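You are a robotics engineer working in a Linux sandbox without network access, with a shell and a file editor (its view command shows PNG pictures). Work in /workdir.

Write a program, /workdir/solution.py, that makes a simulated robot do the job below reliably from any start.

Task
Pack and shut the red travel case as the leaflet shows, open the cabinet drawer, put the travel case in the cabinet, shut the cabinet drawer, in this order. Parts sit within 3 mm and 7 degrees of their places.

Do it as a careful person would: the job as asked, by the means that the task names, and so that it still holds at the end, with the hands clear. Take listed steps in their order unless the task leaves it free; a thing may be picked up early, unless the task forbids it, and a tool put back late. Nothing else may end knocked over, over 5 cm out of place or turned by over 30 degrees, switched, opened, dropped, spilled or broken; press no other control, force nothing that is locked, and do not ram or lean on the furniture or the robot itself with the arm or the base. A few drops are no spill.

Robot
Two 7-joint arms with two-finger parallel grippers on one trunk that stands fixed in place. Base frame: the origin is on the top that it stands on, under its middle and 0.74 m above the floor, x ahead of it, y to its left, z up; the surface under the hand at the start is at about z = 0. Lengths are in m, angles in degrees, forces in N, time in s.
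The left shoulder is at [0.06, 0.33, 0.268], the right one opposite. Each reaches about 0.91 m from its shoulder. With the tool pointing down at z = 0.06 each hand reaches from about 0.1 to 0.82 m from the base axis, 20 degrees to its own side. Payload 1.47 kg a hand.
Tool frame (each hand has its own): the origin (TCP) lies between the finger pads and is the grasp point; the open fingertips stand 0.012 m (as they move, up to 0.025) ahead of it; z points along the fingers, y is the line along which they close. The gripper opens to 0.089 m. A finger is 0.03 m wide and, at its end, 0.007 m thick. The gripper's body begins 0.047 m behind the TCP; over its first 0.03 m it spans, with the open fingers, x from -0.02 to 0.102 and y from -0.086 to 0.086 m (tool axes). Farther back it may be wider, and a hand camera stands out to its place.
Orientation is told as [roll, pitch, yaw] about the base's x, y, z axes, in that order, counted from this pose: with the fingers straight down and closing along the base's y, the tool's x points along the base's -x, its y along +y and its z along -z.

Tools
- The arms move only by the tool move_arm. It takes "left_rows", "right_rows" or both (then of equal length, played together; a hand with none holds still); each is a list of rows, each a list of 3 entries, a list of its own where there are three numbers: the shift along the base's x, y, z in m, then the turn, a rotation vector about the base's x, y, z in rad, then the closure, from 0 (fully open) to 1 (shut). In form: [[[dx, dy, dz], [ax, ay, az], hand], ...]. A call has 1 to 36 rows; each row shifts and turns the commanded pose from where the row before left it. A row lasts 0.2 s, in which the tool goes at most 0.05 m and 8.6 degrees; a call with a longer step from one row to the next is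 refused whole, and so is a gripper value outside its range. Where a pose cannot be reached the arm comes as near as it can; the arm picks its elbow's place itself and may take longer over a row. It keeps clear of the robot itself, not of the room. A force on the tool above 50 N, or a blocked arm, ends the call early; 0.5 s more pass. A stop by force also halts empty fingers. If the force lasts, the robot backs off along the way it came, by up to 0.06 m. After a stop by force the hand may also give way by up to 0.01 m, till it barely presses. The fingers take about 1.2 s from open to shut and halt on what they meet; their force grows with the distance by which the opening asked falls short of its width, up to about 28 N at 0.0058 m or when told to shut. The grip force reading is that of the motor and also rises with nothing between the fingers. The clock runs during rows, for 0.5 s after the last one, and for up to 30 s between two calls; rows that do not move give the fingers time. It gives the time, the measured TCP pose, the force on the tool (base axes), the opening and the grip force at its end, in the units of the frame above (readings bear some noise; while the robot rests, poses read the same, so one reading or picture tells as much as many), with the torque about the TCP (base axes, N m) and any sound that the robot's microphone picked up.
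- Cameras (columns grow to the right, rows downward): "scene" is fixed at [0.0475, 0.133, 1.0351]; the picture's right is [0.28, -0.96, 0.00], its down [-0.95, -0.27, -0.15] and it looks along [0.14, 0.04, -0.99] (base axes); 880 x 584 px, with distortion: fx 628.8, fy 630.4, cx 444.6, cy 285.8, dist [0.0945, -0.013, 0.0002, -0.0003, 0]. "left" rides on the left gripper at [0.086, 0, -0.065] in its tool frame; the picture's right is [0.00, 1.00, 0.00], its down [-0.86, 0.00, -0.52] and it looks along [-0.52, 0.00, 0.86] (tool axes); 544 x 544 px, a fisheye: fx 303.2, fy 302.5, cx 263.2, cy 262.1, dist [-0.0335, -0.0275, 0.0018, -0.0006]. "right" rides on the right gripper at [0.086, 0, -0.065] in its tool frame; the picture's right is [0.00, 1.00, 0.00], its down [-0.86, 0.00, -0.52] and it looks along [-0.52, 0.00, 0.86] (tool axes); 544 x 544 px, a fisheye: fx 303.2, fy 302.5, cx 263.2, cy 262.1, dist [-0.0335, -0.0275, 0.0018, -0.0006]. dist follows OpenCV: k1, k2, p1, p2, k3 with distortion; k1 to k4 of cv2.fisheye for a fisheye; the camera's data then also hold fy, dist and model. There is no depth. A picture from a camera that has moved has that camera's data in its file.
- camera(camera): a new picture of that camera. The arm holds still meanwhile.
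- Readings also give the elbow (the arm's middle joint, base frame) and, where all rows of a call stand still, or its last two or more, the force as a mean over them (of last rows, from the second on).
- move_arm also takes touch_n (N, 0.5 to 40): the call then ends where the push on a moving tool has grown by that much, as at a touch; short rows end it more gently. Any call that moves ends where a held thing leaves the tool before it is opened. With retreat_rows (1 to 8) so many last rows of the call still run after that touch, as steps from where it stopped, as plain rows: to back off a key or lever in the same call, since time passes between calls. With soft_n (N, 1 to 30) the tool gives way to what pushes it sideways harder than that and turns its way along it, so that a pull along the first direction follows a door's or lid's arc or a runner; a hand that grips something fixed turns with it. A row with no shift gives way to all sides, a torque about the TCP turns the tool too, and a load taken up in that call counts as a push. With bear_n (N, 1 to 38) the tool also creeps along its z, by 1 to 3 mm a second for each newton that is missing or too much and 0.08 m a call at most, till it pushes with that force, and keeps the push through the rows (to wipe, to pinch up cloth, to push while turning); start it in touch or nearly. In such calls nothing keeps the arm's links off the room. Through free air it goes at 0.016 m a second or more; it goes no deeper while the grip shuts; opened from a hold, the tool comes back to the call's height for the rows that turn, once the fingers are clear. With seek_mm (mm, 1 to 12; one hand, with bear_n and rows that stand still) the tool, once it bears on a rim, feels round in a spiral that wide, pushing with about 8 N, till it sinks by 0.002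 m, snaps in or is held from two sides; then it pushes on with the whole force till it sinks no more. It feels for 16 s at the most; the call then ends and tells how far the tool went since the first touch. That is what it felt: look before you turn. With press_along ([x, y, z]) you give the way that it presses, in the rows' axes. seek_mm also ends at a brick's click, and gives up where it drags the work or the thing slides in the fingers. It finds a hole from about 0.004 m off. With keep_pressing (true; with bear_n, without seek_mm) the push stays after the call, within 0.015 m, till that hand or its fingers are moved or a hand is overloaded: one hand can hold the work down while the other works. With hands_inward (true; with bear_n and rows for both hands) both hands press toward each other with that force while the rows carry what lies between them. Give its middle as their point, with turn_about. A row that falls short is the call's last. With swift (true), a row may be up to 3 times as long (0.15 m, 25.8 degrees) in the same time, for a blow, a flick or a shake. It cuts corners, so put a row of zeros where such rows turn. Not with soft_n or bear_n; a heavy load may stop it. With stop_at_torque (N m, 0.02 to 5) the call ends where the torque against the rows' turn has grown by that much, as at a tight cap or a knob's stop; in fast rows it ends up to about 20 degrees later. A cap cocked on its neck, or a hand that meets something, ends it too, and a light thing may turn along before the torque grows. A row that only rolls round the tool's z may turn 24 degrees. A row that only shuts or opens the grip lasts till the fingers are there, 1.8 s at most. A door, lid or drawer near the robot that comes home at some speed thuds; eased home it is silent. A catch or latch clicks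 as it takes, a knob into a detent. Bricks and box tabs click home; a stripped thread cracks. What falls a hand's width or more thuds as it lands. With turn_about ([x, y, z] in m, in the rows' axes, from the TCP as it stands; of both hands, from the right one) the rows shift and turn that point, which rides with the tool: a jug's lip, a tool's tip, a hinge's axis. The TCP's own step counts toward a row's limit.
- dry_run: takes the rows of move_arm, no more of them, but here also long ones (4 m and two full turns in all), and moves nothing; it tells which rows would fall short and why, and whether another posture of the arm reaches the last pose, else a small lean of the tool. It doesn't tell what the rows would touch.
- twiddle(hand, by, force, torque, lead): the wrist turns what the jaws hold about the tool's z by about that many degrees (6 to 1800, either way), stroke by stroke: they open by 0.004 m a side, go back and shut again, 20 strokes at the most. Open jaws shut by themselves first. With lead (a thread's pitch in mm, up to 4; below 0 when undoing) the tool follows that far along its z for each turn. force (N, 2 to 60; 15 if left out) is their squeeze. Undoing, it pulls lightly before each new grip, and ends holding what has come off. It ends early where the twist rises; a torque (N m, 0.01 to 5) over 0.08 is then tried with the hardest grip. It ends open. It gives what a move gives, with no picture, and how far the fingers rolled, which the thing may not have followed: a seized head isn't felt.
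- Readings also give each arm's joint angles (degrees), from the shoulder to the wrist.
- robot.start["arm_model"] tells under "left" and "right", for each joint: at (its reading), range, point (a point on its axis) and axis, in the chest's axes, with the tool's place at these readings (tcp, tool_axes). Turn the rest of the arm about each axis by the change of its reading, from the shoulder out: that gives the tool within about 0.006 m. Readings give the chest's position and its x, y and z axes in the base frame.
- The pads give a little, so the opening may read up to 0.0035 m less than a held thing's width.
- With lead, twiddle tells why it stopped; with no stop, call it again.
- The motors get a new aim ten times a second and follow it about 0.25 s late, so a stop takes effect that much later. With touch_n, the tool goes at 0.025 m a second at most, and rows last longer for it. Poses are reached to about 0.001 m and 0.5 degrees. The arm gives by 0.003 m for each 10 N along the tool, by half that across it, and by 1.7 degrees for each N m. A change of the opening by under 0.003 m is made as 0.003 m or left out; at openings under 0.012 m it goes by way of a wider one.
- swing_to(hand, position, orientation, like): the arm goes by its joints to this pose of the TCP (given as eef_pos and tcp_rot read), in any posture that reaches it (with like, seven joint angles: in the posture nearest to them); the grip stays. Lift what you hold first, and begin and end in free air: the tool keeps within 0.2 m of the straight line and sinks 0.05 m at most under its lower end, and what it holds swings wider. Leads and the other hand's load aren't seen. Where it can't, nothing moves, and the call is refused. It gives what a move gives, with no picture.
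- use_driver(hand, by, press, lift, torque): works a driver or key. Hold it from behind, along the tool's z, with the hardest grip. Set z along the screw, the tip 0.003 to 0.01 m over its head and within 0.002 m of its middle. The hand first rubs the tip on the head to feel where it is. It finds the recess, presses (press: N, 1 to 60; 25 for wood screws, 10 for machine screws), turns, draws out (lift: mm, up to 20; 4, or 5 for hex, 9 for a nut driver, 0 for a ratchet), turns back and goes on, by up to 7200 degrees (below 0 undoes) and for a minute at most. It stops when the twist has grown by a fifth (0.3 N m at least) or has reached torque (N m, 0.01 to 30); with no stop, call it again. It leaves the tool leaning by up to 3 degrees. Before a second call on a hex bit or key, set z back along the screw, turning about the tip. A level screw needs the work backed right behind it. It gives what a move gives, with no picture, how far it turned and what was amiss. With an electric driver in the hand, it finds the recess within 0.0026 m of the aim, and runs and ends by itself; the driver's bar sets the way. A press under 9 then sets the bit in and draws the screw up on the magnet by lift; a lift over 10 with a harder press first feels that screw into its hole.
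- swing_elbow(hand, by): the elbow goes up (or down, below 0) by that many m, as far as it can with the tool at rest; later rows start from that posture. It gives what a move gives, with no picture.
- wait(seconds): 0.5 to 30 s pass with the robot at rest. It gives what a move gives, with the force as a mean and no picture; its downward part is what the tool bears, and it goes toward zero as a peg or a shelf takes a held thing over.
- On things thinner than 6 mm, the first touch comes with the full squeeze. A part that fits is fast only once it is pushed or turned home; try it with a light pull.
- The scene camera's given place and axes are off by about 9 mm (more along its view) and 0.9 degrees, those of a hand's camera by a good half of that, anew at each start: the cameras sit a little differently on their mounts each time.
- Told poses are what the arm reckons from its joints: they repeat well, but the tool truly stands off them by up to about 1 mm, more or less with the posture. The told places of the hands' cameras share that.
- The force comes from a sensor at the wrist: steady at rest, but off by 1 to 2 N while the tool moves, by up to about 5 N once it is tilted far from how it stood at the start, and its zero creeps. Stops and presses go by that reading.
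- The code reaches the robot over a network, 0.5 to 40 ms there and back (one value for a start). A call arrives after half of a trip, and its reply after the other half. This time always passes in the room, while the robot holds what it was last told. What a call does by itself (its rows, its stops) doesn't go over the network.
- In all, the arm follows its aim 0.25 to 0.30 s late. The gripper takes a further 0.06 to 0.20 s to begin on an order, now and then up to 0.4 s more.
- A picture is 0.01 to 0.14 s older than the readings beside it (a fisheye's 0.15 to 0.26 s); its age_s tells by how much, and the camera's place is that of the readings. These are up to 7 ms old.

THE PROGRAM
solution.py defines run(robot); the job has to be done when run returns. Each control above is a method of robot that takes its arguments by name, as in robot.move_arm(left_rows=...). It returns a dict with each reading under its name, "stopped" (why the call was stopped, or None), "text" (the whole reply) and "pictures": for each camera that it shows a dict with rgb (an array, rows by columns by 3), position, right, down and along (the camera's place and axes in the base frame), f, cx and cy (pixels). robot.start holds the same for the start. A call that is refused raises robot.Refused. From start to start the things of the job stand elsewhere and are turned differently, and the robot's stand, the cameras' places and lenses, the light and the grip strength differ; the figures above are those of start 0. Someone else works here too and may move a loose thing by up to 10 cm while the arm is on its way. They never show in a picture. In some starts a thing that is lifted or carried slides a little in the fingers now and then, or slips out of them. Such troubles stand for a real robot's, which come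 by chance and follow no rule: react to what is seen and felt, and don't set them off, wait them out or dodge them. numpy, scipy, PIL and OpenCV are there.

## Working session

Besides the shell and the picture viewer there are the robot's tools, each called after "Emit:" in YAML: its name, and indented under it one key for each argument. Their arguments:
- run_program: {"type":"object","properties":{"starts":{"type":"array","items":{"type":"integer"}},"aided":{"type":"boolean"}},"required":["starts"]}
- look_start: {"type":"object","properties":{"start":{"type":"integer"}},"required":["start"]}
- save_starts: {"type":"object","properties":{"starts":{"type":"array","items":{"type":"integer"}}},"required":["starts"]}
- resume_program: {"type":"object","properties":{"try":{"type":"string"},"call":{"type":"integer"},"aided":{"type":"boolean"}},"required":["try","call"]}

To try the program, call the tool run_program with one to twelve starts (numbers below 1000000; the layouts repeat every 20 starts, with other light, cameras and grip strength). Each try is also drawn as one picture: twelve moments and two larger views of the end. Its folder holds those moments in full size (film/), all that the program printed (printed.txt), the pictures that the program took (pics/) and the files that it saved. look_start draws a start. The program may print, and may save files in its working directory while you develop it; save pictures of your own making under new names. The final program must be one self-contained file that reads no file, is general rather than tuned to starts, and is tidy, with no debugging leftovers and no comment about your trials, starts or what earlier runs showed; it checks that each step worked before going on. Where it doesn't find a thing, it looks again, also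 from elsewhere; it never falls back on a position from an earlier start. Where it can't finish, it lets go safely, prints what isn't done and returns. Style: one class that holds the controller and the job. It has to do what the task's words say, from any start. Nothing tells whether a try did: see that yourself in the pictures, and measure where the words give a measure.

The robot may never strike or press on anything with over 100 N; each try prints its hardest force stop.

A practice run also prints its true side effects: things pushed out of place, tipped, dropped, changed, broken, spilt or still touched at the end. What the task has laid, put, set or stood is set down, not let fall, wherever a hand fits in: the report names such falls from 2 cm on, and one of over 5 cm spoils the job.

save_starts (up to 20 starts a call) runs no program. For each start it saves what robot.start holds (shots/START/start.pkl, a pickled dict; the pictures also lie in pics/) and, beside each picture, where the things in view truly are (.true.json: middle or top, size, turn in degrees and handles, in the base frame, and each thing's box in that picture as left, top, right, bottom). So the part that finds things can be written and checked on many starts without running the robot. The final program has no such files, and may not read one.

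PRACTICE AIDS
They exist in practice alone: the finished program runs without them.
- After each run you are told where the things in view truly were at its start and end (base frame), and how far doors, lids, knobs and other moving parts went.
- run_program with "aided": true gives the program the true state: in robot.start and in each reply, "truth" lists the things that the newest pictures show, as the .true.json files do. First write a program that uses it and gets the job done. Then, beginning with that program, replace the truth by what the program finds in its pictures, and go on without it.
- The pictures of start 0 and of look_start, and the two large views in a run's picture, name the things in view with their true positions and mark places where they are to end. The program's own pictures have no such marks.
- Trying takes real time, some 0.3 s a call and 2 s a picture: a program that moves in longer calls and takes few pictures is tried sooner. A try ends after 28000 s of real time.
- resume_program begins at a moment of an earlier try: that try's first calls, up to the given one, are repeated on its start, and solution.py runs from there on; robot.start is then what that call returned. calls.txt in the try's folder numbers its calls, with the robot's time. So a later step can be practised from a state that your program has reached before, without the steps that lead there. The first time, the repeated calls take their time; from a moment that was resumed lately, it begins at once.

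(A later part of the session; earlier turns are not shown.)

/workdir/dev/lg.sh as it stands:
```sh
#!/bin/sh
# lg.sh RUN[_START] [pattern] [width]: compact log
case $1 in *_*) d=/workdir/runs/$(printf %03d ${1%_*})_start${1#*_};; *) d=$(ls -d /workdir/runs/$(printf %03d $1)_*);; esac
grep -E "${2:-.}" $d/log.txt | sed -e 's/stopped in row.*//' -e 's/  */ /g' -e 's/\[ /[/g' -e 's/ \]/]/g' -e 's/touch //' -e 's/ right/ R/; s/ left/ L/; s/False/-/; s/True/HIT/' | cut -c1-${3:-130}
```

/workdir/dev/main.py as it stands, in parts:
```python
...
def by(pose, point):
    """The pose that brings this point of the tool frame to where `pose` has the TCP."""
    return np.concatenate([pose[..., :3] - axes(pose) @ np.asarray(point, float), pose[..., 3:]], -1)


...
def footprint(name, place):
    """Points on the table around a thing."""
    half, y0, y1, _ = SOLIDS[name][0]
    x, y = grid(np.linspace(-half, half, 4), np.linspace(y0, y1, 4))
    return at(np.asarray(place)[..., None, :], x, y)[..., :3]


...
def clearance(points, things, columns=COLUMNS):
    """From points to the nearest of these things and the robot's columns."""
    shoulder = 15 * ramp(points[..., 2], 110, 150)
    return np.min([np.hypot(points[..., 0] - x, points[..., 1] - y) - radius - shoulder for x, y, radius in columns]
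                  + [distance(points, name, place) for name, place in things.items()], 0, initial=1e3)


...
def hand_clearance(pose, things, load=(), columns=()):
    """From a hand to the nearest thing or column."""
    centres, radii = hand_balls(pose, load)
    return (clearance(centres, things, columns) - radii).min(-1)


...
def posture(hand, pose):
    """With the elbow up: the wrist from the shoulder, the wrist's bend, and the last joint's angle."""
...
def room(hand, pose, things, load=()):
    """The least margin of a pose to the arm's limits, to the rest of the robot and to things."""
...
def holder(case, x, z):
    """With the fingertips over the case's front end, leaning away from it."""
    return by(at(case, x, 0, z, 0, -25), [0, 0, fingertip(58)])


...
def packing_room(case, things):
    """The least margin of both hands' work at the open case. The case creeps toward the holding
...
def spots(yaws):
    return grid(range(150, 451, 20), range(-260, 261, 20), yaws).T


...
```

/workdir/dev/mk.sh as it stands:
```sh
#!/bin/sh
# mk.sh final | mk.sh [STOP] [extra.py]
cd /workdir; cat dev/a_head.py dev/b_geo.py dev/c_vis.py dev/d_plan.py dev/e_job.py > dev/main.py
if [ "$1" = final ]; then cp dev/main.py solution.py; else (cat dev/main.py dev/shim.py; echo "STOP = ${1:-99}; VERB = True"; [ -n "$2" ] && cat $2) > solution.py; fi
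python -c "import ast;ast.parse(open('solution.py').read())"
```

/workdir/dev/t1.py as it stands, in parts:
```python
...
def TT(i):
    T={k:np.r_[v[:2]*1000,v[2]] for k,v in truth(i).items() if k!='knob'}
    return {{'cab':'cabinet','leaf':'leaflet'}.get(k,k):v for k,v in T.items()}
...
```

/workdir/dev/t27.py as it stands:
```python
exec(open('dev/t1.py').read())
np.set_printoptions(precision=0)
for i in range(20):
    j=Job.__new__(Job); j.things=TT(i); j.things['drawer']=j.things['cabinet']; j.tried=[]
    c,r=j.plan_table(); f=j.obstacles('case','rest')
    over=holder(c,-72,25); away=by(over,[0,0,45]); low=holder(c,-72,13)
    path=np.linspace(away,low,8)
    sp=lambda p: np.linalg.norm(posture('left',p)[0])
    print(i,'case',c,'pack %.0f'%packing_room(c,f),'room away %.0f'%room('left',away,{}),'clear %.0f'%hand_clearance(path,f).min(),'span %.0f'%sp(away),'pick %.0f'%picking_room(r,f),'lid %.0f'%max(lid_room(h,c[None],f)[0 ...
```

```bash
cd /workdir && sed -n 435,790p dev/e_job.py
```

```text
    def pack(self, tool):
        """Bring a tool from the rest under its loop. If room is short or that fails again and
        again, the case is moved, but not before a stray tool is out of the way."""
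        self.park('left')
        case, rest, fixed = self.things['case'], self.things['rest'], self.obstacles('case', 'rest')
        cramped = min(packing_room(case, fixed), picking_room(rest, fixed)) < -3 or abs(wrap(case[2] + 90)) > 65
        if cramped or self.tries_near(case) > 2:
            if self.lost and tool.name not in self.laid and picking_room(rest, fixed) > -3:
                self.pick(tool)
                self.put_on_rest(tool, tool.grip[0])
            self.arrange()
        self.tried.append(self.things['case'])
        if tool.name not in self.laid:
            self.pick(tool)
            try:
                self.lay(tool)
            finally:
                if len(self.load['right']) and tool.name not in self.laid:
                    self.put_on_rest(tool, tool.grip[0])
        self.push_home(tool)
        self.lost, self.tried = [], []

    def pick(self, tool):
        """Take a tool from its berth. One that fell is first brought back there and turned as it had
        lain: it is upside down if it looks unlike its portrait, unless its other face did more so."""
        other_face = 0
        for count in range(8):
            view, place = self.inspect(tool, .43 - .03 * count if self.lost else .33)
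            if place is None or abs(wrap(place[2] - self.things['rest'][2])) > 90:
                other_face = unlike = 0
                if not self.retrieve(tool, self.find(tool) if place is None else np.r_[place, RAIL_TOP, 0]):
                    continue
                place = shifted(self.things['rest'], 0, tool.berth)
                self.move('right', at(place, tool.grip[0], 0, 90))
            else:
                first = self.portraits.setdefault(tool.name, portrait(view, tool, place))
                unlike = unlikeness(view, tool, place, first) if self.lost or count else 0
            self.lift(tool, place)
            if self.edgewise(tool):
                self.turn_over(tool, 1)
            elif unlike > max(.1, .8 * other_face):
                self.turn_over(tool, 2)
                other_face = unlike
            else:
                return
            self.put_on_rest(tool, tool.grip[0])
        raise Setback(f'the {tool.name} does not lie as it should')

    def inspect(self, tool, least):
        """A view of a tool's berth, and the tool's place if it fits there that well, either way round."""
        for again in (False, True):
            if again:
                self.locate('right', 'rest', 230)
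            berth = shifted(self.things['rest'], 0, tool.berth)
            self.approach('right', at(berth, tool.grip[0], 0, 90))
            self.fingers('right', tool.width + 14)
            view = self.picture('right')
            (ahead, score), (behind, rival) = (match([view], tool.name, berth + [0, 0, turn], (10, 8), 10, RAIL_TOP)
                                               for turn in (0, 180))
            if max(score, rival) > least:
                return view, behind if rival > score and self.lost else ahead
        return view, None

    def lift(self, tool, place):
        """Feel for the rails beside a tool in its berth, and take it by its rear end."""
        (grip_x, grip_z), gap = tool.grip, tool.width + 14
        self.fingers('right', gap)
        pose = at(place, 28, 0, RAIL_TOP + fingertip(gap))
        self.move('right', raised(pose, 12), 15)
        rail = self.touch_down('right', pose)
        self.move('right', [raised(self.aim['right'], 1), at(place, grip_x, 0, rail + max(grip_z, 1)),
                            at(place, grip_x, 0, rail + grip_z)], 8)
        self.pinch(tool, grip_x, self.pose('right')[2] - rail + fingertip(gap))

    def pinch(self, tool, x, depth):
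        """Close on a tool whose underside is that far ahead of the TCP, and raise it."""
        if not .5 < self.fingers('right', 0) < tool.width + 2.5:
            raise Setback(f'the grip missed the {tool.name}')
        self.load['right'] = [[x + side * tool.length / 2, 0, depth] for side in (1, -1)]
        self.move('right', raised(self.aim['right'], 20), 6)

    def edgewise(self, tool):
        return self.gap('right') < (tool.width + tool.height) / 2

    def surroundings(self, tool):
        """The loops and the other tools, as boxes."""
        case, boxes = self.things['case'], []
        for other in TOOLS:
            packed = other.name in self.laid
            place = shifted(case, LOOP_X, other.lane) if packed else shifted(self.things['rest'], -1, other.berth)
            x, y, low = other.length / 2 + 3, other.width / 2 + 2.5, other.floor if packed else RAIL_TOP
            boxes += [(place, -x, x, -y, y, low, low + other.height)] * (other is not tool)
        return boxes + [(case, -28, -15.5, -54, 54, 5, 11)]

    def find(self, tool):
        """Look for a stray tool: where something left a hand, round its berth and round the case."""
        self.locate('right', 'case')
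        self.fingers('right', 0)
        case, rest, known = self.things['case'], self.things['rest'], self.surroundings(tool)

        def seek(centre, span, reach):
            points = [at(centre + [0, 0, turn], span / 4)[:3] for turn in (0, 120, 240)]
            views = [oddities(self.look('right', point, span), case, rest, known) for point in points]
            return find_stray(views, tool, centre, reach, relief(case, rest) + known, self.obstacles('case', 'rest'))

        finds = []
        for centre in [*self.lost[-1:], shifted(rest, 0, tool.berth), case, shifted(rest, -90), shifted(rest, 110)]:
            with suppress(Setback):
                finds.append(seek(centre, 190, 100))
                if finds[-1][1] > .3:
                    break
        lie, score = max(finds, key=lambda entry: entry[1], default=(None, 0))
        if score < .1:
            raise Setback(f'the {tool.name} is not to be seen')
        return seek(lie[:3], 140, 10)[0]

    def retrieve(self, tool, lie):
        """Lay a stray tool in its berth, and tell whether it lies there on its edge. One that may
        not come to be level in the hand is laid on the bare table instead, to be taken anew."""
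        boxes = relief(self.things['case'], self.things['rest']) + self.surroundings(tool)
        poses, x, gap, slack, above = map(np.array, zip(*stray_grips(tool, lie, boxes)))
        poses, flip = raised(poses, self.level), (poses[:, 3] - lie[2]).round()
        berths = at(self.things['rest'], x, tool.berth, 45, flip)
        cost = (3 * np.clip(above, -1, 6) ** 2 * np.sign(above) + abs(x - 5) / 3 - slack + abs(poses[:, 4]) / 2
                - np.minimum(room('right', berths, self.obstacles('rest')), 15))
        index = self.approach('right', np.stack([raised(poses, 25), poses], 1), ['case', 'rest'], cost)
        pose, x, flip = poses[index], x[index], flip[index]
        self.fingers('right', gap[index])
        self.trim('right')
        self.move('right', raised(pose, -1.5), 1.5, touch=2)
        self.lost.append(lie[:3])
        if self.fingers('right', 0) < .5:
            self.fingers('right', gap[index])
            return self.work_free(tool, lie, boxes, above[index])
        self.pinch(tool, -x if flip else x, self.pose('right')[2] - self.level - lie[3])
        if lie[4] or pose[4] or lie[3] not in (0, RAIL_TOP):
            return self.put_on_table(x, flip)
        edgewise = self.edgewise(tool)
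        self.put_on_rest(tool, x, flip)
        return edgewise

    def work_free(self, tool, lie, boxes, above):
        """Move a stray tool sideways, away from what lies too close beside it for a finger: with
        the open fingers round it if it stands out enough, else by dragging it."""
        x, y = grid(np.linspace(-.4, .4, 9) * tool.length, range(4, 25, 2))
        side = min((1, -1), key=lambda side: ground(at(lie, x, side * y), boxes).mean())
        if above < tool.height - 1:
            self.move('right', raised(self.aim['right'], 1) + at(lie, 0, 15 * side) - at(lie), 2, touch=3)
        self.release('right', self.opening['right'])
        case = self.things['case']
        if above >= tool.height - 1 and distance(at(lie), 'case', case) < 0:
            inside = np.r_[local(case, lie), wrap(lie[2] - case[2])]
            self.drag(tool._replace(floor=lie[3]), inside, *shifted(inside * [0, 0, 1], 0, 16 * side)[:2])

    def put_on_table(self, x, flip):
        """Lay the tool that is held at that x on a free spot nearby."""
        places = spots((-60, -90, -120))
        poses = at(places, x, 0, fingertip(0) + self.level, flip)
        free = np.minimum(clearance(footprint('shut case', places), self.things).min(-1),
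                          room('right', poses, self.things))
        cost = np.linalg.norm(places[:, :2] - self.aim['right'][:2], axis=1) / 20 - np.minimum(free, 25)
        index = self.approach('right', np.stack([raised(poses, 30), poses], 1), cost=cost, pace=30)
        self.move('right', poses[index], 2, touch=6)
        self.release('right', self.gap('right') + 14)
        self.lost.append(places[index])

    def turn_over(self, tool, quarters):
        """Turn the held tool about its length: the left hand takes it end on and spins it between
        the right hand's open fingers, a quarter turn at a time."""
        ends = np.array(self.load['right'])
        point = max(tool.grip[0] - 6, 21), 0, ends[0, 2] - (tool.width if self.edgewise(tool) else tool.height) / 2
        holds = grid(range(240, 361, 40), range(-160, 41, 40), (120, 170), (-75, -90, -105), [45], [0]).T
        takes = np.array([spindle(hold, point) for hold in holds])
        margins = np.minimum(room('left', takes, self.things).min(1), room('right', holds, self.things))
        index = self.approach('right', holds[:, None], cost=holds[:, 2] / 5 - np.minimum(margins, 55), pace=30)
        before, take, spun = takes[index]
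        self.fingers('left', 24)
        self.approach('left', takes[index])
        self.move('left', take, 10)
        self.trim('left')
        ends[:, 2] = PINCH + tool.height / 2
        for _ in range(quarters):
            self.take_over('left', ends)
            self.move('left', spun)
            self.move('right', by(holds[index], [0, 0, PINCH - point[2]]))
            self.take_over('right', ends)
            self.move('left', take)
        self.move('left', before, 15)
        self.park('left')

    def take_over(self, hand, load):
        if self.fingers(hand, 0) < .5:
            raise Setback(f'the {hand} hand missed the tool')
        self.load = {hand: load, OTHER[hand]: []}
        self.fingers(OTHER[hand], 24)

    def put_on_rest(self, tool, x, flip=0):
        """Lay the tool that is held at that x in its berth."""
        pose = at(self.things['rest'], x, tool.berth, RAIL_TOP + self.level + self.load['right'][0][2], flip)
        self.approach('right', [raised(pose, 20), pose], ['rest'], pace=30)
        self.move('right', raised(pose, -1), 3, touch=2)
        self.release('right', self.gap('right') + 12)

    def tip_in_hand(self, view, tool):
        """The underside of the held tool's tip, in the tool frame."""
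        pose, depth = self.pose('right'), self.load['right'][0][2]
        held = np.r_[pose[:2], pose[3]]
        place, score = match([on_red(view)], tool.name, shifted(held, -tool.grip[0]), (8, 2), 0, pose[2] - depth)
        if score < .2 or self.gap('right') < max(tool.width - 4, .8):
            raise Setback(f'the {tool.name} is not in the hand as it should be')
        x, y = local(held, shifted(place, -tool.length / 2))
        return np.array([-x, y, depth])

    def lay(self, tool):
        """Slide the tip of the held tool into its loop and let it lie on the case's floor."""
        self.approach('right', at(self.things['case'], 68, -28.8, 64), pace=35)
        known, view = self.things['case'], self.picture('right')
        if self.follow_case(view) is not view or remoteness(self.things['case'], known) > 10:
            raise Setback('the case has been moved')
        tip, case, floor = self.tip_in_hand(view, tool), self.things['case'], tool.floor + self.level
        depth, first, last, skew = tool.feed

        def tip_at(inside, z, pitch=first, yaw=.7 * skew):
            return by(at(case, LOOP_MOUTH - inside, tool.lane, z, yaw, pitch), tip)

        if self.move('right', [tip_at(-3, RIM + 7), tip_at(-3, floor + 4)], 10, touch=6):
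            raise Setback(f'the {tool.name} met something on the way down')
        place, score = match([self.picture('right')], 'case', case, 25, 10)
        if score < .2 or remoteness(place, case) > 4.5:
            raise Setback('the case has been moved')
        self.laid.add(tool.name)
        self.trim('right')
        if self.move('right', tip_at(-3, floor - 1), 1, touch=1.5):
            floor += max(self.aim['right'][2] - tip_at(-3, floor + .5)[2], 0)  # the tip may have sagged
        if self.move('right', [tip_at(min(depth, 14), floor - .5), tip_at(depth, floor - .3, last, skew)], 2, touch=5):
            self.move('right', raised(self.aim['right'], .5))
        view = self.picture('right')
        if over_loop(view, match([view], 'case', case, 25, 10)[0], tool, [LOOP_X, tool.lane, 0]):
            self.laid.remove(tool.name)
            self.move('right', [tip_at(-3, floor + 1), tip_at(-3, RIM + 12)], 4)
            raise Setback(f'the {tool.name} has gone over its loop')
        self.release('right', max(12, tool.width + 3.5))

    def lie_of(self, tool):
        """Look where a tool lies in or near its lane, in the case's frame. One on top of its loop is a stray."""
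        lane = shifted(self.things['case'], -5, tool.lane)
        view = self.follow_case(self.look('right', [*lane[:2], 10], 150))
        case = self.things['case']
        lining = at(case, *grid(np.linspace(-66, 66, 5), np.sign(tool.lane) * np.array([4, 53.5]), [RIM]))
        loop = at(case, *grid((-27.5, -16), tool.lane + np.array([-9, 9]), (tool.floor, tool.floor + tool.height + 2)))
        inside = masked(on_red(view), covered(view, lining[:, :3]) * (1 - covered(view, loop[:, :3])))
        place, score = match([inside], tool.name, shifted(case, 0, tool.lane), (34, 5), 10, tool.floor)
        lie = np.r_[local(case, place), wrap(place[2] - case[2])]
        if score < .2 or over_loop(view, case, tool, lie):
            self.laid.remove(tool.name)
            self.lost.append(lane)
            raise Setback(f'the {tool.name} is not in its lane')
        return lie

    def push_home(self, tool):
        """Push a laid tool through its loop till it is seen to be in its place. The pushes aim
        a little short, since a tool is hard to bring back."""
        goal, before = LOOP_X + tool.heel[0], np.inf
        for count in range(10):
            lie = self.lie_of(tool)
            left, skewed = lie[0] - LOOP_X, abs(lie[2]) > 4.6
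            if left < 1.05 + .08 * count and np.hypot(left, lie[1] - tool.lane) < 1.85 + .07 * count and not skewed:
                return
            if abs(left) < 6 and (count and left < 0 or abs(before - left) < 2):
                goal -= left - .7
            before = left
            (tip_x, tip_y, _), (heel_x, heel_y, _) = shifted(lie, np.array([-tool.length / 2, tool.heel[0]]))
            if tip_x > LOOP_MOUTH - 2 and abs(tip_y - tool.lane) > 3:
                self.drag(tool, lie, 2 if heel_x < 50 else 0, tool.lane - tip_y)
            elif left < 3 * skewed or heel_x > 58:
                self.drag(tool, lie, 1.5 + 3 * skewed - left if left < 3 else -15, tool.lane - heel_y)
            else:
                self.push(tool, lie, goal)
        raise Setback(f'the {tool.name} does not go into its place')

    @contextmanager
    def case_held(self, forward):
        """Have the left hand bear on the case: on its front rims against a forward push, else
        on the floor behind them, between the lanes."""
        over = holder(self.things['case'], -72 if forward else -49.5, 25)
        away = by(over, [0, 0, 45])
        if hand_clearance(np.linspace(away, over, 4), self.obstacles('case', 'rest')).min() < 3:
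            raise Setback('the left hand has no room to hold the case')
        self.fingers('left', 58 if forward else 34)
        self.approach('left', [away, over], ['case'])
        if self.move('left', over, 5, touch=6) or not self.move('left', raised(over, -19), 1.5, touch=3):
            raise Setback('the left hand missed the case')
        self.move('left', raised(self.aim['left'], -3))
        yield
        self.move('left', [over, away], 12)
        self.park('left')

    def push(self, tool, lie, goal):
        """Push a tool's rear end to a goal with the back of a finger, steering it onto the middle
        of its lane. A rear end close to the wall is started with the other finger outside the wall."""
        heel_x, heel_y, _ = shifted(lie, tool.heel[0])
        gap, goal = (0, goal) if heel_x < 50 else (24, 42)
        start = heel_x + min(((53.4 if gap == 0 else 60.4) - heel_x) / 2, 5)
        steer = np.clip(1.45 * (tool.lane - heel_y), -9, 9)
        y = np.sign(tool.lane) * np.clip(abs(tool.lane) - 4, 21 + abs(steer) / 2, 36 - abs(steer) / 2)
        z = tool.floor + tool.heel[1] + self.level + fingertip(gap)
        xs = np.array([start, start, heel_x, (heel_x + 3 * goal) / 4, goal]) + FINGER + gap / 2
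        plans = np.array([at(self.things['case'], xs, y + steer * np.array([-.5, -.5, -.5, .5, .5]),
                             z + np.array([15, 0, 0, 0, 0]), yaw) for yaw in (-90, 90)])
        plan = plans[self.approach('right', plans, ['case'])]
        ahead = unit(plan[2] - plan[1])
        self.fingers('right', gap)
        with self.case_held(True):
            case, _ = fit(self.picture('right'), 'case', self.things['case']) or (self.things['case'], None)
            plan[:, :2] += (shifted(case, heel_x, y) - shifted(self.things['case'], heel_x, y))[:2]
            self.things['case'] = case
            self.move('right', plan[0], 5)
            self.trim('right')
            for _ in range(4):
                if not self.move('right', plan[1], 2, touch=2):
                    break
                plan[2:, 2] = self.aim['right'][2] + .4
                if plan[2, 2] < z + tool.height + .5:
                    break
                plan[1] += 1.2 * ahead
                plan[2:, 2] = z
                self.move('right', [raised(self.aim['right'], 2), raised(plan[1], 11)], 4)
            self.move('right', plan[2:], 2, touch=8)
            back = self.aim['right'] - 2 * ahead
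            self.move('right', [back, raised(back, 25)], 12)

    def drag(self, tool, lie, way, aside):
        """Slide a tool along its lane and across it, with an edge of the fingertips pressed on its back."""
        x, y, _ = shifted(lie, np.clip(55 - lie[0], 0, tool.heel[0] - 5))
        path = np.array([x, y, tool.floor + tool.height + self.level]) + [[0, 0, 15], [0, 0, 0], [way, aside, 0]]
        turn, lean = grid((0, 20, -20, 35, -35), (25, 15))[..., None]
        plans = by(at(self.things['case'], *path.T, 180 + turn, -lean), [14, 0, fingertip(0)])
        plan = plans[self.approach('right', plans, ['case'], (abs(turn) / 5 - lean / 2)[:, 0])]
        self.fingers('right', 0)
        with self.case_held(way < 0):
            self.trim('right')
            plan[1:, 2] = self.touch_down('right', plan[1]) - 5
            self.move('right', plan[1], 2)
            self.shove('right', plan[2])
            self.move('right', raised(self.aim['right'], np.array([6, 25])), 8)

    def check_packing(self):
        """Look at each tool once more, and see to any that has shifted since it was packed."""
        self.park('left')
        for tool in TOOLS:
            x, y, yaw = self.lie_of(tool) if tool.name in self.laid else np.full(3, np.inf)
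            if np.hypot(x - LOOP_X, y - tool.lane) > 2.2 or abs(yaw) > 6:
                self.pack(tool)
        self.lost.clear()
```

```bash
cd /workdir && sed -n 790,1073p dev/e_job.py
```

```text
    # --------------------------------------------------------------------------------- the lid

    def shut_case(self):
        """Swing the lid over and press it home, till the case is seen and felt to be shut."""
        hand = 'right'
        for _ in range(4):
            seen = self.sight_case(hand)
            if seen == 'case':
                if self.lost or self.tried:
                    self.check_packing()
                hand = self.make_room_for_lid()
                self.raise_lid(hand)
            elif seen and self.press_lid(hand):
                return
            self.lower_lid(hand)
        raise Setback('the lid does not shut')

    def sight_case(self, hand):
        """Look at the case and keep it under the name of the state that it is seen in. Gives that
        name, or None if it looks neither open nor shut, as when its lid stands."""
        self.park(OTHER[hand])
        state = 'case' if 'case' in self.things else 'shut case'
        hinge = shifted(self.things[state], 0, HALF * (state == 'shut case'))
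        for span, reach in ((220, 60), (340, 170)):
            view = self.look(hand, at(hinge, 0, -15, 10)[:3], span)
            for name, place in (('case', hinge), ('shut case', shifted(hinge, 0, -HALF))):
                place = self.recognise(view, name, place, reach)
                if place is not None:
                    self.things = {**self.obstacles('case', 'shut case'), name: place}
                    return name
        if state == 'case':
            raise Setback('the case is not to be seen')

    def make_room_for_lid(self):
        """Move the case unless a hand has good room to swing its lid, and that has not failed there
        again and again. Gives the hand that is to do it."""
        others, case = self.obstacles('case'), self.things['case']
        cases = np.vstack([case, spots(range(-180, 180, 15))])
        free = np.minimum(clearance(footprint('case', cases), others).min(-1) - 10,
                          np.max([room('right', hinge_grip(cases, 38, flip), others) for flip in (0, 180)], 0))
        free[0] = np.inf
        worth = np.minimum([lid_room(hand, cases, others) for hand in SIDE], np.minimum(free, 22))
        worth -= remoteness(cases, case) / 30 + 5 * self.tries_near(cases)
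        worth[:, 0] += 5
        for side, index in zip(*np.unravel_index(np.argsort(-worth, None)[:8], worth.shape)):
            hand, arcs = list(SIDE)[side], lid_arcs(cases[index], 6)
            self.park(OTHER[hand])
            self.untwist(hand)
            if any(self.route(hand, arc[0], arc) for arc in arcs[arc_room(hand, arcs, others) > 0]):
                if index:
                    self.park('left')
                    self.move_case(cases[index])
                return hand
        raise Setback('there is no room to swing the lid')

    def raise_lid(self, hand):
        """Pinch the lid's end wall and swing it up till it stands. The hand turns before it leans,
        since both at once would fling the elbow aside."""
        self.park(OTHER[hand])
        self.locate(hand, 'case')
        case = self.things['case']
        self.tried.append(case)
        arcs = lid_arcs(case, 6)
        arc = arcs[self.approach(hand, arcs, ['case'], -np.minimum(arc_room(hand, arcs, self.obstacles('case')), 22))]
        self.fingers(hand, 13)
        self.approach(hand, arc[1:], ['case'])
        self.grasp(hand, arc[2], 13, 2.5, .5)
        self.things = {**self.obstacles('case'), 'shut case': shifted(case, 0, -HALF)}
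        self.move(hand, arc[3:-2], 5, touch=10)
        self.fingers(hand, 13)
        self.move(hand, withdrawal(self.aim[hand], 18), 12)

    def lower_lid(self, hand):
        """With a finger on either side of the standing lid's edge, tip it over and ease it down."""
        hinge = shifted(self.things['shut case'], 0, HALF)
        starts = at(hinge, 35, -3, 62, np.array([0, 180]))
        flip = 180 * self.approach(hand, np.stack([raised(starts, 50), starts], 1), ['shut case'])
        self.fingers(hand, 80)
        if self.move(hand, starts[flip // 180], 6, touch=3):
            raise Setback('the fingers met the lid on the way down')
        self.fingers(hand, 45)
        for ajar in (78, 66, 54, 44, 36, 30, 25, 21):
            pose, self.opening[hand] = astride(hinge, ajar, flip)
            self.move(hand, pose, 4)
        aside = raised(self.aim[hand], 0)
        aside[:2] = shifted(np.r_[aside[:2], hinge[2]], 0, -5)[:2]
        self.move(hand, [aside, raised(aside, 50)], 4)

    def press_lid(self, hand):
        """Press on the lid near its clasp, and tell whether it lies as low as a shut lid does."""
        self.fingers(hand, 0)
        poses = at(self.things['shut case'], 0, -8, SHUT_HEIGHT + fingertip(0), np.arange(0, 360, 90))
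        pose = poses[self.approach(hand, np.stack([raised(poses, 60), poses], 1), ['shut case'])]
        shut = not self.move(hand, raised(pose, 4), 5, touch=3) and self.move(hand, raised(pose, -5), 1.5, touch=3)
        if shut:
            self.move(hand, raised(self.aim[hand], -3), 1.5)
        self.move(hand, raised(pose, 60), 15)
        return shut

    # ----------------------------------------------------------------------------- the cabinet

    def out(self):
        return -local(self.things['cabinet'], self.things['drawer'])[1]

    def read_drawer(self, hand):
        """Look where the cabinet stands and how far its drawer is out."""
        self.make_way(hand)
        for span, reach in ((290, 30), (350, 120), (250, 120)):
            view = self.look(hand, at(self.things['cabinet'], 0, -85 - self.out() / 2, 44)[:3], span)
            state = 'cabinet' if self.out() > 30 else 'shut cabinet'
            cabinet = self.recognise(view, state, self.things['cabinet'], reach)
            if cabinet is not None:
                for part, y, out, play, least in (('drawer', -88, 78, 62, .45), ('knob', -109.5, 8, 10, .25)):
                    place, score = match([view], part, shifted(cabinet, 0, y - out), (0, play), 0)
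                    if score > least:
                        out = np.clip(y - local(cabinet, place)[1], 0, DRAWER_TRAVEL)
                        self.things.update(cabinet=cabinet, drawer=shifted(cabinet, 0, -out))
                        return
        raise Setback('the drawer is not to be seen')

    def nudge_cabinet(self):
        """If the robot is in the drawer's way, slide the cabinet a little by the shut drawer's knob."""
        aside, back = grid(range(-44, 45, 4), range(0, 41, 4))
        home = self.homes.setdefault('cabinet', self.things['cabinet'])
        for _ in range(2):
            cabinet = self.things['cabinet']
            places = nudged(cabinet, aside, back)
            middle, knob = (np.linalg.norm((at(places, 0, y) - at(home, 0, y))[:, :2], axis=1) for y in (0, -110))
            free = clearance(footprint('cabinet', places), self.obstacles('cabinet', 'drawer'), ()).min(-1)
            reaching = [body_room(hand, berth_in_drawer(places, DRAWER_TRAVEL), DRAWER_FLOOR, {}) for hand in SIDE]
            worth = np.minimum(drawer_room(places).min(-1), 8) + np.minimum(np.max(reaching, 0), 50) / 8
            best = np.argmax(worth - np.hypot(aside, back) / 15 - 100 * ((middle > 38) | (knob > 47) | (free < 5)))
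            if drawer_room(cabinet).min() < 3 and (aside[best] or back[best]):
                self.read_drawer(self.stroke(0, aside[best], back[best]))

    def clear_drawers_way(self):
        """Have the shut case lie clear of the drawer, where a hand that reaches into it can take it."""
        self.read_drawer('left')
        self.nudge_cabinet()
        cabinet = self.things['cabinet']
        out = drawer_limit(cabinet)
        others = {**self.obstacles('shut case'), 'drawer': shifted(cabinet, 0, -out)}
        places = np.vstack([self.things['shut case'], spots(range(-90, 90, 30))])
        reaching = [np.minimum(body_room(hand, places, 0, others),
                               body_room(hand, berth_in_drawer(cabinet, out), DRAWER_FLOOR, {})) for hand in SIDE]
        free = np.minimum(np.max(reaching, 0), clearance(footprint('shut case', places), others).min(-1) - 15)
        if free[0] < 8:
            now = self.obstacles('shut case')
            carrying = np.array([body_room(hand, places, 0, now) for hand in SIDE])
            carrying = np.minimum(carrying, carrying[:, :1])
            best = np.argmax(np.minimum(np.minimum(free, carrying.max(0)), 20)
                             - np.linalg.norm(places[:, :2] - places[0, :2], axis=1) / 40)
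            hand = list(SIDE)[carrying[:, best].argmax()]
            self.put(hand, self.sight_shut_case(hand), places[best], 0, 15)
            self.sight_shut_case(hand)

    def slide_drawer(self, opening):
        """Pull the drawer out as far as it comes, or push it home; with a new grip where room ends."""
        hand, before = 'left', -np.inf
        for _ in range(5):
            self.read_drawer(hand)
            goal = drawer_limit(self.things['cabinet']) if opening else 0
            at_stop = abs(self.out() - before) < 2 and (self.out() > 100 if opening else self.out() < 3)
            if abs(self.out() - goal) < (2.5 if opening else 1.6) or at_stop:
                return
            before, hand = self.out(), self.stroke(goal)
        raise Setback('the drawer does not go all the way')

    def stroke(self, goal, aside=0., back=0.):
        """Slide the drawer toward a goal with one grip, or nudge the cabinet so far. Gives the hand."""
        cabinet, start = self.things['cabinet'], self.out()
        inward, nudge = at(cabinet, 0, 1) - at(cabinet), at(cabinet, aside, back) - at(cabinet)
        for hand, poses, gap, width, out in drawer_strokes(cabinet, start, goal, self.obstacles('drawer'))[:30]:
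            self.make_way(hand)
            self.untwist(hand)
            if self.travel(hand, withdrawal(poses[0], 45)[0], [*poses, *withdrawal(poses[-1] + nudge, 45)]):
                self.grasp(hand, poses[0], gap, width)
                end = self.aim[hand] + (start - out) * inward
                cabinet = nudged(cabinet, aside, back)
                self.things.update(cabinet=cabinet, drawer=shifted(cabinet, 0, -out))
                if nudge.any():
                    self.shove(hand, end + nudge)
                elif not self.move(hand, end - np.clip(start - out, -6, 6) * inward, 5, touch=7):
                    self.move(hand, end + {0: 4, DRAWER_TRAVEL: -2}.get(out, 0) * inward, 1, touch=8)
                self.fingers(hand, gap)
                self.move(hand, withdrawal(self.aim[hand], 45), 15)
                return hand
        raise Setback('no hand reaches the drawer')

    def sight_shut_case(self, hand):
        """Look at the shut case and give the height of its underside; after a fall, feel for that."""
        self.park(OTHER[hand])
        base = DRAWER_FLOOR * (distance(at(self.things['shut case']), 'drawer', self.things['drawer']) < 0)
        self.locate(hand, 'shut case', 200, base)
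        if self.lost:
            print('The shut case has fallen; the tools in it cannot be checked again.')
            self.fingers(hand, 0)
            poses = at(self.things['shut case'], 0, 0, 105 + fingertip(0), np.arange(0, 360, 45))
            self.move(hand, raised(poses[self.approach(hand, poses[:, None])], -82), 3, touch=2)
            base = max(self.pose(hand)[2] - fingertip(0) - SHUT_HEIGHT, 0)
            self.move(hand, raised(self.aim[hand], 60), 15)
            self.locate(hand, 'shut case', 200, base)
        return base

    def put(self, hand, base, goal, floor, height):
        """Take the shut case across its width, and set it down on a floor from that height."""
        flip, turn, pitch = grid((0, 180), (0, 180), BODY_PITCHES)
        here = body_grip(self.things['shut case'], base, flip, pitch)
        there = body_grip(goal, floor, flip + turn, pitch)
        ending = np.minimum(room(hand, there, {} if floor else self.obstacles('shut case')), 25)
        swing = np.array([abs(winding(hand, a) - winding(hand, b))[0] for a, b in zip(here, there)])
        above, gap, but = (35, 75, ['shut case']) if base < 5 else (60, 66, ['shut case', 'drawer'])
        index = self.approach(hand, np.stack([raised(here, above), here], 1), but, pitch / 10 + swing / 30 - ending)
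        self.grasp(hand, here[index], gap, 56)
        self.lost.clear()
        self.carry(hand, 'shut case', goal + [0, 0, turn[index]], there[index], height)
        self.release(hand, 63, height + 30)

    def stow_case(self):
        """Set the shut case down in the open drawer, and see that it lies there."""
        berth = berth_in_drawer(self.things['cabinet'], self.out())
        margins = {hand: min(body_room(hand, self.things['shut case'], 0, self.obstacles('shut case')),
                             body_room(hand, berth, DRAWER_FLOOR, {})) for hand in SIDE}
        hand = max(SIDE, key=lambda hand: margins[hand] - 10 * self.balked.count(hand))
        self.read_drawer(hand)
        for _ in range(3):
            base = self.sight_shut_case(hand)
            x, y = local(self.things['drawer'], footprint('shut case', self.things['shut case']))
            if abs(base - DRAWER_FLOOR) < 6 and abs(x).max() < 110 and y.min() > -80:
                del self.things['shut case']
                return
            self.put(hand, base, berth_in_drawer(self.things['cabinet'], self.out()), DRAWER_FLOOR, 53)
        raise Setback('the case does not lie in the drawer')

    # --------------------------------------------------------------------------------- the job

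    def tidy_up(self):
        """Slide the rest back to where it stood, and take the hands away."""
        self.park('left')
        if 'rest' in self.homes:
            self.drag_rest(self.homes['rest'])
        self.park('right')

    def steps(self):
        return [('find the things', self.survey),
                ("calibrate the right hand's camera", partial(self.calibrate, 'right')),
                ('make room to work', self.arrange),
                ('feel the height of the case', self.feel_level),
                ("calibrate the left hand's camera", partial(self.calibrate, 'left')),
                *[(f'pack the {tool.name}', partial(self.pack, tool)) for tool in TOOLS],
                ('check the packing', self.check_packing),
                ('shut the case', self.shut_case),
                ("clear the drawer's way", self.clear_drawers_way),
                ('open the drawer', partial(self.slide_drawer, True)),
                ('put the case in the drawer', self.stow_case),
                ('shut the drawer', partial(self.slide_drawer, False)),
                ('tidy up', self.tidy_up)]

    def recover(self, afresh):
        """Let go after a setback and, to start afresh, bring both arms into a plain posture."""
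        swings = [partial(self.swing_up, hand, 370, 330 * SIDE[hand]) for hand in SIDE if afresh]
        for action in [self.let_go, *swings]:
            with suppress(Setback, self.robot.Refused):
                action()

    def run(self):
        steps = self.steps()
        for index, (name, step) in enumerate(steps):
            for self.setbacks in range(10):
                try:
                    step()
                    break
                except (Setback, self.robot.Refused, LookupError, ValueError) as setback:
                    print(f'{name}: {setback}')
                    self.recover(self.setbacks % 2)
            else:
                print('Not done: ' + ', '.join(name for name, _ in steps[index:]))
                return
        print('Done.')


def run(robot):
    Job(robot).run()
```

```bash
cd /workdir && cat dev/t1.py; dev/mk.sh >/dev/null; python dev/t27.py; dev/lg.sh 112_178 '^==|plan_table|make room' | head -50
```

```text
import sys,time; sys.path.insert(0,'dev')
exec(''.join(open('dev/%s.py'%n).read() for n in ('a_head','b_geo','c_vis','d_plan','e_job')))
from vis import load,mont
from lay import truth
np.set_printoptions(precision=2,suppress=True,linewidth=200)
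def TT(i):
    T={k:np.r_[v[:2]*1000,v[2]] for k,v in truth(i).items() if k!='knob'}
    return {{'cab':'cabinet','leaf':'leaflet'}.get(k,k):v for k,v in T.items()}
def V(f,mount=np.zeros(6),h='right'):
    d=load('runs/%s.pkl'%f); s=d['state']
    return make_view(d['pic'],np.r_[1000*np.array(s[h+'_eef_pos']),s[h+'_tcp_rot'][::-1]],1000*s[h+'_finger_gap'],np.array(mount,float))
def draw(v,name,place,base=0,im=None,S=1):
    if im is None: im=cv2.resize(v['rgb']*(.6+.4*v['seen'][...,None]),None,fx=S,fy=S,interpolation=cv2.INTER_CUBIC).clip(0,255).astype(np.uint8)
    for c,z,polys,w,rim in PATTERNS[name][1]:
        for p in polys:
            q=np.vstack([np.linspace(a,b,6) for a,b in zip(p,np.roll(p,-1,0))])
            cv2.polylines(im,[np.int32(16*((project(v,at(place,q[:,0],q[:,1],base+z)[:,:3])+.5)*S-.5))],True,(0,255,0),1,cv2.LINE_AA,4)
    return im
0 case [ 350. -160. -120.] pack 32 room away 71 clear 32 span 434 pick 52 lid 16 rest d [140. 120. -20.]
1 case [ 370.  -20. -140.] pack 21 room away 102 clear 24 span 448 pick 24 lid 41 rest d [ 40. -20.  20.]
2 case [ 370.  -20. -130.] pack 23 room away 91 clear 28 span 415 pick 28 lid 21 rest d [40.  0. 20.]
3 case [ 350.   20. -140.] pack 26 room away 100 clear 29 span 414 pick 44 lid 27 rest d [0. 0. 0.]
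4 case [ 210.  -20. -120.] pack 23 room away 61 clear 68 span 244 pick 23 lid -97 rest d [ 40. -80.   0.]
5 case [ 430.  -40. -140.] pack 27 room away 112 clear 35 span 509 pick 30 lid 45 rest d [20.  0.  0.]
6 case [ 350. -140. -140.] pack 39 room away 98 clear 57 span 491 pick 10 lid 21 rest d [0. 0. 0.]
7 case [ 230.  -40. -140.] pack 34 room away 82 clear 43 span 339 pick 26 lid -40 rest d [140.   0.  60.]
8 case [ 230.   20. -100.] pack 21 room away 30 clear 33 span 170 pick 23 lid -105 rest d [ 40.  40. -20.]
9 case [ 330. -180. -110.] pack 26 room away 53 clear 41 span 400 pick 21 lid -18 rest d [ 60. 160.  40.]
10 case [ 190.  -60. -110.] pack 22 room away 40 clear 33 span 221 pick 44 lid -52 rest d [0. 0. 0.]
11 case [ 330. -160. -120.] pack 24 room away 68 clear 26 span 420 pick 25 lid 12 rest d [ 100. -120.   40.]
12 case [ 350. -120. -140.] pack 23 room away 98 clear 27 span 480 pick 7 lid 21 rest d [0. 0. 0.]
13 case [ 350.  -20. -140.] pack 29 room away 99 clear 41 span 430 pick 27 lid 24 rest d [0. 0. 0.]
14 case [ 370.  -80. -140.] pack 42 room away 101 clear 66 span 475 pick 44 lid 33 rest d [0. 0. 0.]
15 case [ 330. -180. -130.] pack 28 room away 82 clear 38 span 466 pick 28 lid 13 rest d [ 120. -180.   20.]
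16 case [ 370. -180. -120.] pack 22 room away 74 clear 22 span 462 pick 27 lid 18 rest d [  80. -180.    0.]
17 case [ 390. -240. -140.] pack 30 room away 52 clear 38 span 583 pick 36 lid 20 rest d [  80. -160.   20.]
18 case [ 310. -260.  -40.] pack 18 room away 27 clear 158 span 405 pick 28 lid -20 rest d [140. 140. -40.]
19 case [ 230.   60. -110.] pack 27 room away 50 clear 31 span 190 pick 24 lid -53 rest d [  0. 120. -40.]
== 0 find the things call 0 t=0 real 0
== 1 calibrate the R hand's camera call 8 t=17 real 45
== 2 make room to work call 44 t=77 real 85
 plan_table (array([310., -260., -40.]), array([306.6, -53.2, -128.5]))
make room to work: the R arm finds no way there
== 2 make room to work call 73 t=113 real 116
 plan_table (array([310., -260., -40.]), array([306.6, -53.2, -128.5]))
make room to work: the R arm finds no way there
== 2 make room to work call 107 t=162 real 147
 plan_table (array([310., -260., -40.]), array([306.6, -53.2, -128.5]))
make room to work: the R arm finds no way there
== 2 make room to work call 140 t=209 real 175
 plan_table (array([310., -260., -40.]), array([305.6, -53.2, -128.5]))
make room to work: the R arm finds no way there
== 2 make room to work call 175 t=263 real 205
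 plan_table (array([310., -260., -40.]), array([306.6, -53.2, -128.5]))
make room to work: the R arm finds no way there
== 2 make room to work call 212 t=328 real 237
 plan_table (array([310., -260., -40.]), array([305.6, -54.2, -128.5]))
make room to work: the R arm finds no way there
== 2 make room to work call 250 t=385 real 267
 plan_table (array([310., -260., -40.]), array([324.6, -73.2, -128.5]))
make room to work: the R arm finds no way there
== 2 make room to work call 283 t=432 real 299
 plan_table (array([310., -260., -40.]), array([326.6, -54.2, -128.5]))
make room to work: the R arm finds no way there
== 2 make room to work call 320 t=485 real 329
 plan_table (array([310., -260., -40.]), array([326.6, -54.2, -128.5]))
make room to work: the R arm finds no way there
== 2 make room to work call 353 t=532 real 359
 plan_table (array([310., -260., -40.]), array([326.6, -53.2, -128.5]))
make room to work: the R arm finds no way there
Not done: make room to work, feel the height of the case, calibrate the L hand's camera, pack the cuticle pusher, pack the ear pic
```

```bash
cd /workdir && python dev/t17.py 112 | cut -c1-200; python dev/t23.py 112 | cut -c1-220; cat dev/mk.sh; ls runs 2>/dev/null | tail -3
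```

```text
112_start162 | -0.8/-1.0  0.0/ 0.3  |  0.8/ 1.3 -1.2/-1.5  |  0.4/ 0.7  1.2/ 0.8  |  1.2/ 1.3  0.0/-0.8  |  1.2/ 1.0 -0.4/-1.1  | -0.4/-0.7  0.4/ 0.0 
112_start165 |  0.0/-0.2  1.2/ 0.4  |  0.8/ 1.4 -0.8/-1.4  |  0.4/ 0.6  0.4/ 0.1  |  0.8/ 0.7  0.8/-0.1  |  0.8/ 1.3  1.6/ 1.0  |  0.4/ 0.7  0.0/-0.6 
112_start168 | -1.2/-1.6 -0.4/ 0.1  |  0.8/ 0.7  0.0/ 0.4  |  1.6/ 1.2  1.2/ 0.8  |  1.2/ 1.4 -0.8/-0.8  |  0.8/ 1.3 -0.4/-0.5  |  0.4/ 0.1  0.0/-0.2 
112_start169 |  0.4/ 0.2  0.8/ 0.5  | -0.4/-0.1  0.4/ 0.3  |  0.0/ 0.4  0.8/ 0.9  |  1.2/ 1.2  1.6/ 1.2  |  0.4/ 0.3  0.0/-0.4  |  0.8/ 1.5  0.8/ 0.2 
112_start174 |  0.4/ 1.8  0.4/ 0.4  |  0.8/ 2.0 -0.8/-0.8  |  1.2/ 2.1  1.2/ 0.8  |  0.8/ 1.3  0.8/ 0.6  |  0.8/ 0.9  0.4/ 0.3  |  0.8/ 2.2  0.4/ 0.2 
112_start175 | -1.2/-1.0  0.8/ 1.4  |  0.4/ 1.0 -0.8/-1.1  | -0.4/-0.1  0.4/ 0.4  |  0.4/ 0.2  0.4/ 0.9  |  0.0/-0.2 -0.4/-0.1  | -0.4/-0.0  0.4/ 0.4 
112_start178
112_start180 |  0.0/-0.9  0.8/ 0.7  |  0.4/ 0.3 -0.4/-0.7  |  0.8/ 1.0  0.4/ 0.3  |  1.6/ 1.8  0.0/-0.1  |  1.2/ 1.4  0.0/-0.9  |  0.4/ 0.6  0.0/-0.6 
112_start184 |  0.0/ 0.1  0.8/ 0.7  |  1.6/ 1.5 -0.4/-1.1  |  0.8/ 0.8  1.3/ 0.7  |  1.6/ 1.3  0.4/ 0.0  |  1.2/ 1.2  0.0/-1.3  |  0.0/ 0.3  0.4/-0.2 
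112_start187 | -0.8/-0.6  0.4/ 0.7  |  0.0/ 0.7  0.0/ 0.2  | -1.2/-1.1  0.8/ 1.1  | -0.4/-0.4  0.4/ 0.3  | -0.4/-1.0  0.0/ 0.6  |  0.4/ 0.5  0.0/-0.3 
cuticle pusher       true [-0.3  0.6 -0.4] [0.9 0.3 1.4] true-seen [ 0.   0.  -0.1] [0.6 0.4 0.5]
ear pick             true [ 1.  -0.6 -0.1] [0.6 0.7 0.5] true-seen [ 0.4 -0.2 -0.2] [0.4 0.3 0.4]
nail file            true [0.6 0.7 1.5] [0.8 0.3 1.2] true-seen [ 0.2 -0.2  0.1] [0.3 0.3 0.4]
fingernail clipper   true [ 1.   0.1 -0. ] [0.6 0.7 0.3] true-seen [ 0.  -0.3  0.1] [0.2 0.4 0.4]
toenail clipper      true [ 0.7 -0.3  0. ] [0.8 0.7 0.2] true-seen [ 0.  -0.4 -0.2] [0.3 0.5 0.3]
tweezers             true [ 0.6 -0.1 -0.2] [0.8 0.3 0.5] true-seen [ 0.3 -0.4 -0.2] [0.5 0.2 0.3]
cuticle pusher       9 end [-0.4  0.8 -0.3] [0.8 0.7 1.3] change [-0.1  0.2  0.1] [0.4 0.3 0.3] [0.7 0.9 0.5]
ear pick             9 end [ 0.8 -0.1  0.1] [0.5 0.5 0.4] change [-0.1  0.3  0.1] [0.5 0.3 0.4] [0.9 0.8 0.7]
nail file            9 end [0.5 1.1 1.3] [0.8 0.4 1.2] change [-0.1  0.2 -0.1] [0.2 0.4 0.2] [0.3 0.7 0.5]
fingernail clipper   9 end [ 1.3  0.1 -0.1] [0.7 0.6 0.3] change [ 0.2 -0.1 -0.1] [0.3 0.3 0.1] [0.8 0.6 0.3]
toenail clipper      9 end [ 0.9 -0.3  0.1] [0.7 0.7 0.4] change [ 0.1 -0.1  0.1] [0.3 0.5 0.3] [0.7 1.  0.7]
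tweezers             9 end [ 0.6 -0.1 -0.1] [0.6 0.3 0.5] change [ 0.   0.1 -0.1] [0.4 0.3 0.2] [0.9 0.6 0.3]
#!/bin/sh
# mk.sh final | mk.sh [STOP] [extra.py]
cd /workdir; cat dev/a_head.py dev/b_geo.py dev/c_vis.py dev/d_plan.py dev/e_job.py > dev/main.py
if [ "$1" = final ]; then cp dev/main.py solution.py; else (cat dev/main.py dev/shim.py; echo "STOP = ${1:-99}; VERB = True"; [ -n "$2" ] && cat $2) > solution.py; fi
python -c "import ast;ast.parse(open('solution.py').read())"
112_start180
112_start184
112_start187
```

```bash
cd /workdir && ls runs/112_start178 | head; python - <<'E'
exec(open('dev/t1.py').read())
print(TT(18))
E
```

```text
calls.txt
film
film.png
log.txt
marks.txt
pics
printed.txt
solution.py
states.txt
v001.pkl
{'case': array([145.62, -53.29, 146.  ]), 'rest': array([ 165.99, -196.44,  -88.  ]), 'cabinet': array([358., 199., -97.]), 'leaflet': array([ 534., -217.,  -97.])}
```

Emit:
look_start:
  start: 178

```text
time: 0.0
left_eef_pos: [0.4259, 0.1813, 0.3108]
left_tcp_rot: [0.0, 0.0, 0.0]
left_ft_force: [0.0, 0.0, 0.0]
left_wrist_torque: [0.0, 0.0, 0.0]
left_finger_gap: 0.0888
left_grasp_force: 0.0
left_joint angles: [39.2, -17.0, -14.8, 120.1, -4.4, 76.4, -153.9]
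left_elbow: [0.04, 0.364, 0.563]
right_eef_pos: [0.4246, -0.1838, 0.2542]
right_tcp_rot: [0.0, 0.0, 0.0]
right_ft_force: [0.0, 0.0, 0.0]
right_wrist_torque: [0.0, 0.0, 0.0]
right_finger_gap: 0.0888
right_grasp_force: 0.0
right_joint angles: [81.8, -27.1, -51.6, 127.8, -22.1, 71.1, -139.1]
right_elbow: [0.086, -0.4389, 0.5439]
chest position: [-0.0, -0.0, 0.2681]
chest axes: [[1.0, -0.0002, 0.0], [0.0002, 1.0, 0.0], [0.0, 0.0, 1.0]]
pictures: runs/113_start178/pics/000_scene.png, runs/113_start178/pics/000_right.png, runs/113_start178/pics/000_left.png
```

View /workdir/runs/113_start178/pics/000_scene.png

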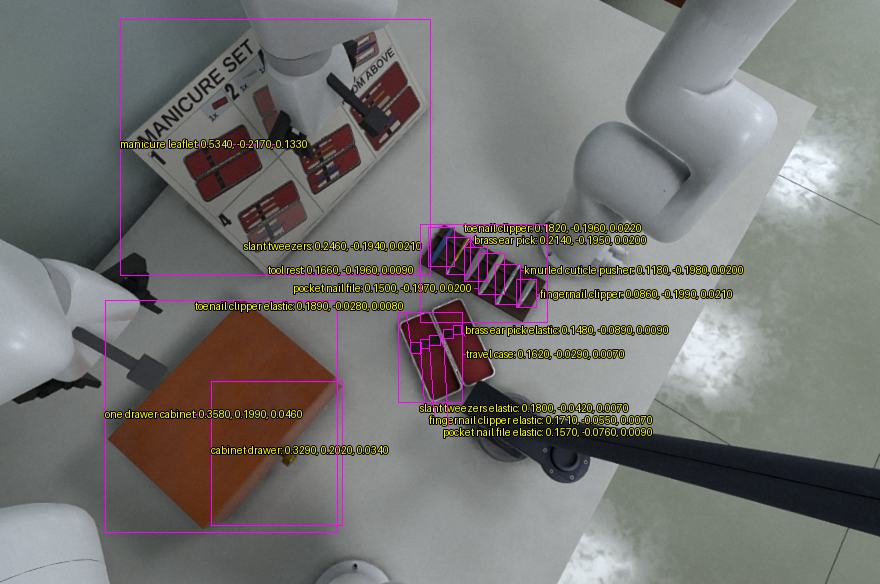

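```bash
cd /workdir && cat > dev/t30.py <<'E'
exec(open('dev/t1.py').read())
np.set_printoptions(precision=0)
i=int(sys.argv[1]); T=TT(i); T['drawer']=T['cabinet']
fixed={k:v for k,v in T.items() if k not in('case','rest')}
cases=spots(range(-140,-39,10))
hold=holder(cases,-72,13)
parts=np.array([room('left',hold,fixed),np.linalg.norm(posture('left',hold)[0],axis=-1)-165,hand_clearance(by(hold,[0,0,45]),fixed)-10,clearance(footprint('case',cases),fixed).min(-1),packing_room(cases,fixed)])
for k in np.argsort(-parts[-1])[:45]: print(cases[k],parts[:,k])
for c in ([250,-100,-140],[250,-120,-140],[230,-100,-130],[270,-140,-140]):
    k=np.argmin(np.linalg.norm(cases-c,axis=1)); print('>',cases[k],parts[:,k])
E
python dev/t30.py 18
```

```text
[ 290. -140. -140.] [ 29. 277.  27.  57.  27.]
[ 310. -160. -130.] [ 32. 274.  32.  41.  24.]
[ 330. -180. -120.] [ 37. 272.  31.  27.  23.]
[ 310. -260.  -40.] [ 18. 258. 181.  27.  18.]
[ 290. -120. -140.] [ 31. 264.  18.  59.  18.]
[ 270. -120. -140.] [ 41. 250.  17.  77.  17.]
[ 330. -140. -130.] [ 16. 275.  17.  25.  16.]
[ 330. -200. -120.] [ 35. 286.  38.  24.  16.]
[ 290. -160. -140.] [ 27. 291.  25.  55.  16.]
[ 330. -180. -110.] [ 42. 245.  20.  34.  16.]
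[ 310. -240.  -40.] [ 15. 240. 172.  29.  15.]
[ 330. -160. -130.] [ 14. 288.  14.  23.  14.]
[ 270. -140. -140.] [ 46. 263.  37.  75.  14.]
[ 330. -200. -110.] [ 43. 259.  39.  32.  14.]
[ 310. -160. -120.] [ 41. 245.  13.  46.  13.]
[ 290. -140. -130.] [ 38. 247.  13.  60.  13.]
[ 310. -220.  -40.] [ 12. 222. 152.  31.  12.]
[ 330. -180. -130.] [ 12. 301.  12.  21.  12.]
[ 310. -140. -130.] [ 34. 261.  12.  43.  12.]
[ 310. -180. -130.] [ 30. 288.  30.  39.  12.]
[ 290. -200.  -40.] [ 11. 200. 136.  51.  11.]
[ 330. -240.  -40.] [ 14. 245. 165.  11.  11.]
[ 310. -120. -140.] [ 14. 278.  11.  42.  11.]
[ 330. -180. -100.] [ 28. 222.  15.  43.  11.]
[ 310. -100. -140.] [ 16. 266.  11.  44.  11.]
[ 330. -160. -120.] [ 38. 259.  11.  29.  11.]
[ 330. -220.  -40.] [ 11. 227. 150.  14.  11.]
[ 310. -180. -100.] [ 25. 210.  17.  61.  10.]
[ 310. -180.  -90.] [ 10. 190.  18.  57.  10.]
[ 330. -200. -130.] [ 10. 315.  10.  19.  10.]
[ 250. -120. -140.] [ 44. 236.  20.  94.  10.]
[ 270. -140. -130.] [ 41. 233.  15.  78.  10.]
[ 330. -220. -110.] [ 43. 273.  54.  30.  10.]
[ 290. -220.  -40.] [ 14. 218. 155.  48.  10.]
[ 310. -200.  -40.] [ 10. 204. 133.  33.  10.]
[ 330. -260.  -40.] [ 17. 263. 163.   9.   9.]
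[ 310. -140. -140.] [ 11. 291.   9.  40.   9.]
[ 290. -160. -130.] [ 49. 261.  32.  58.   9.]
[ 330. -200. -100.] [ 28. 236.  34.  41.   9.]
[ 290. -180.  -40.] [  9. 181. 116.  53.   9.]
[ 310. -180. -120.] [ 53. 259.  33.  44.   9.]
[ 330.  -80. -140.] [ 13. 270.   8.  29.   8.]
[ 350. -160. -120.] [ 22. 273.  14.  11.   8.]
[ 310. -180. -110.] [ 39. 233.  22.  52.   8.]
[ 330. -220. -120.] [ 33. 300.  36.  22.   8.]
> [ 250. -100. -140.] [ 24. 222.  -0.  91.  -0.]
> [ 250. -120. -140.] [ 44. 236.  20.  94.  10.]
> [ 230. -100. -130.] [  6. 179. -19.  94. -19.]
> [ 270. -140. -140.] [ 46. 263.  37.  75.  14.]
```

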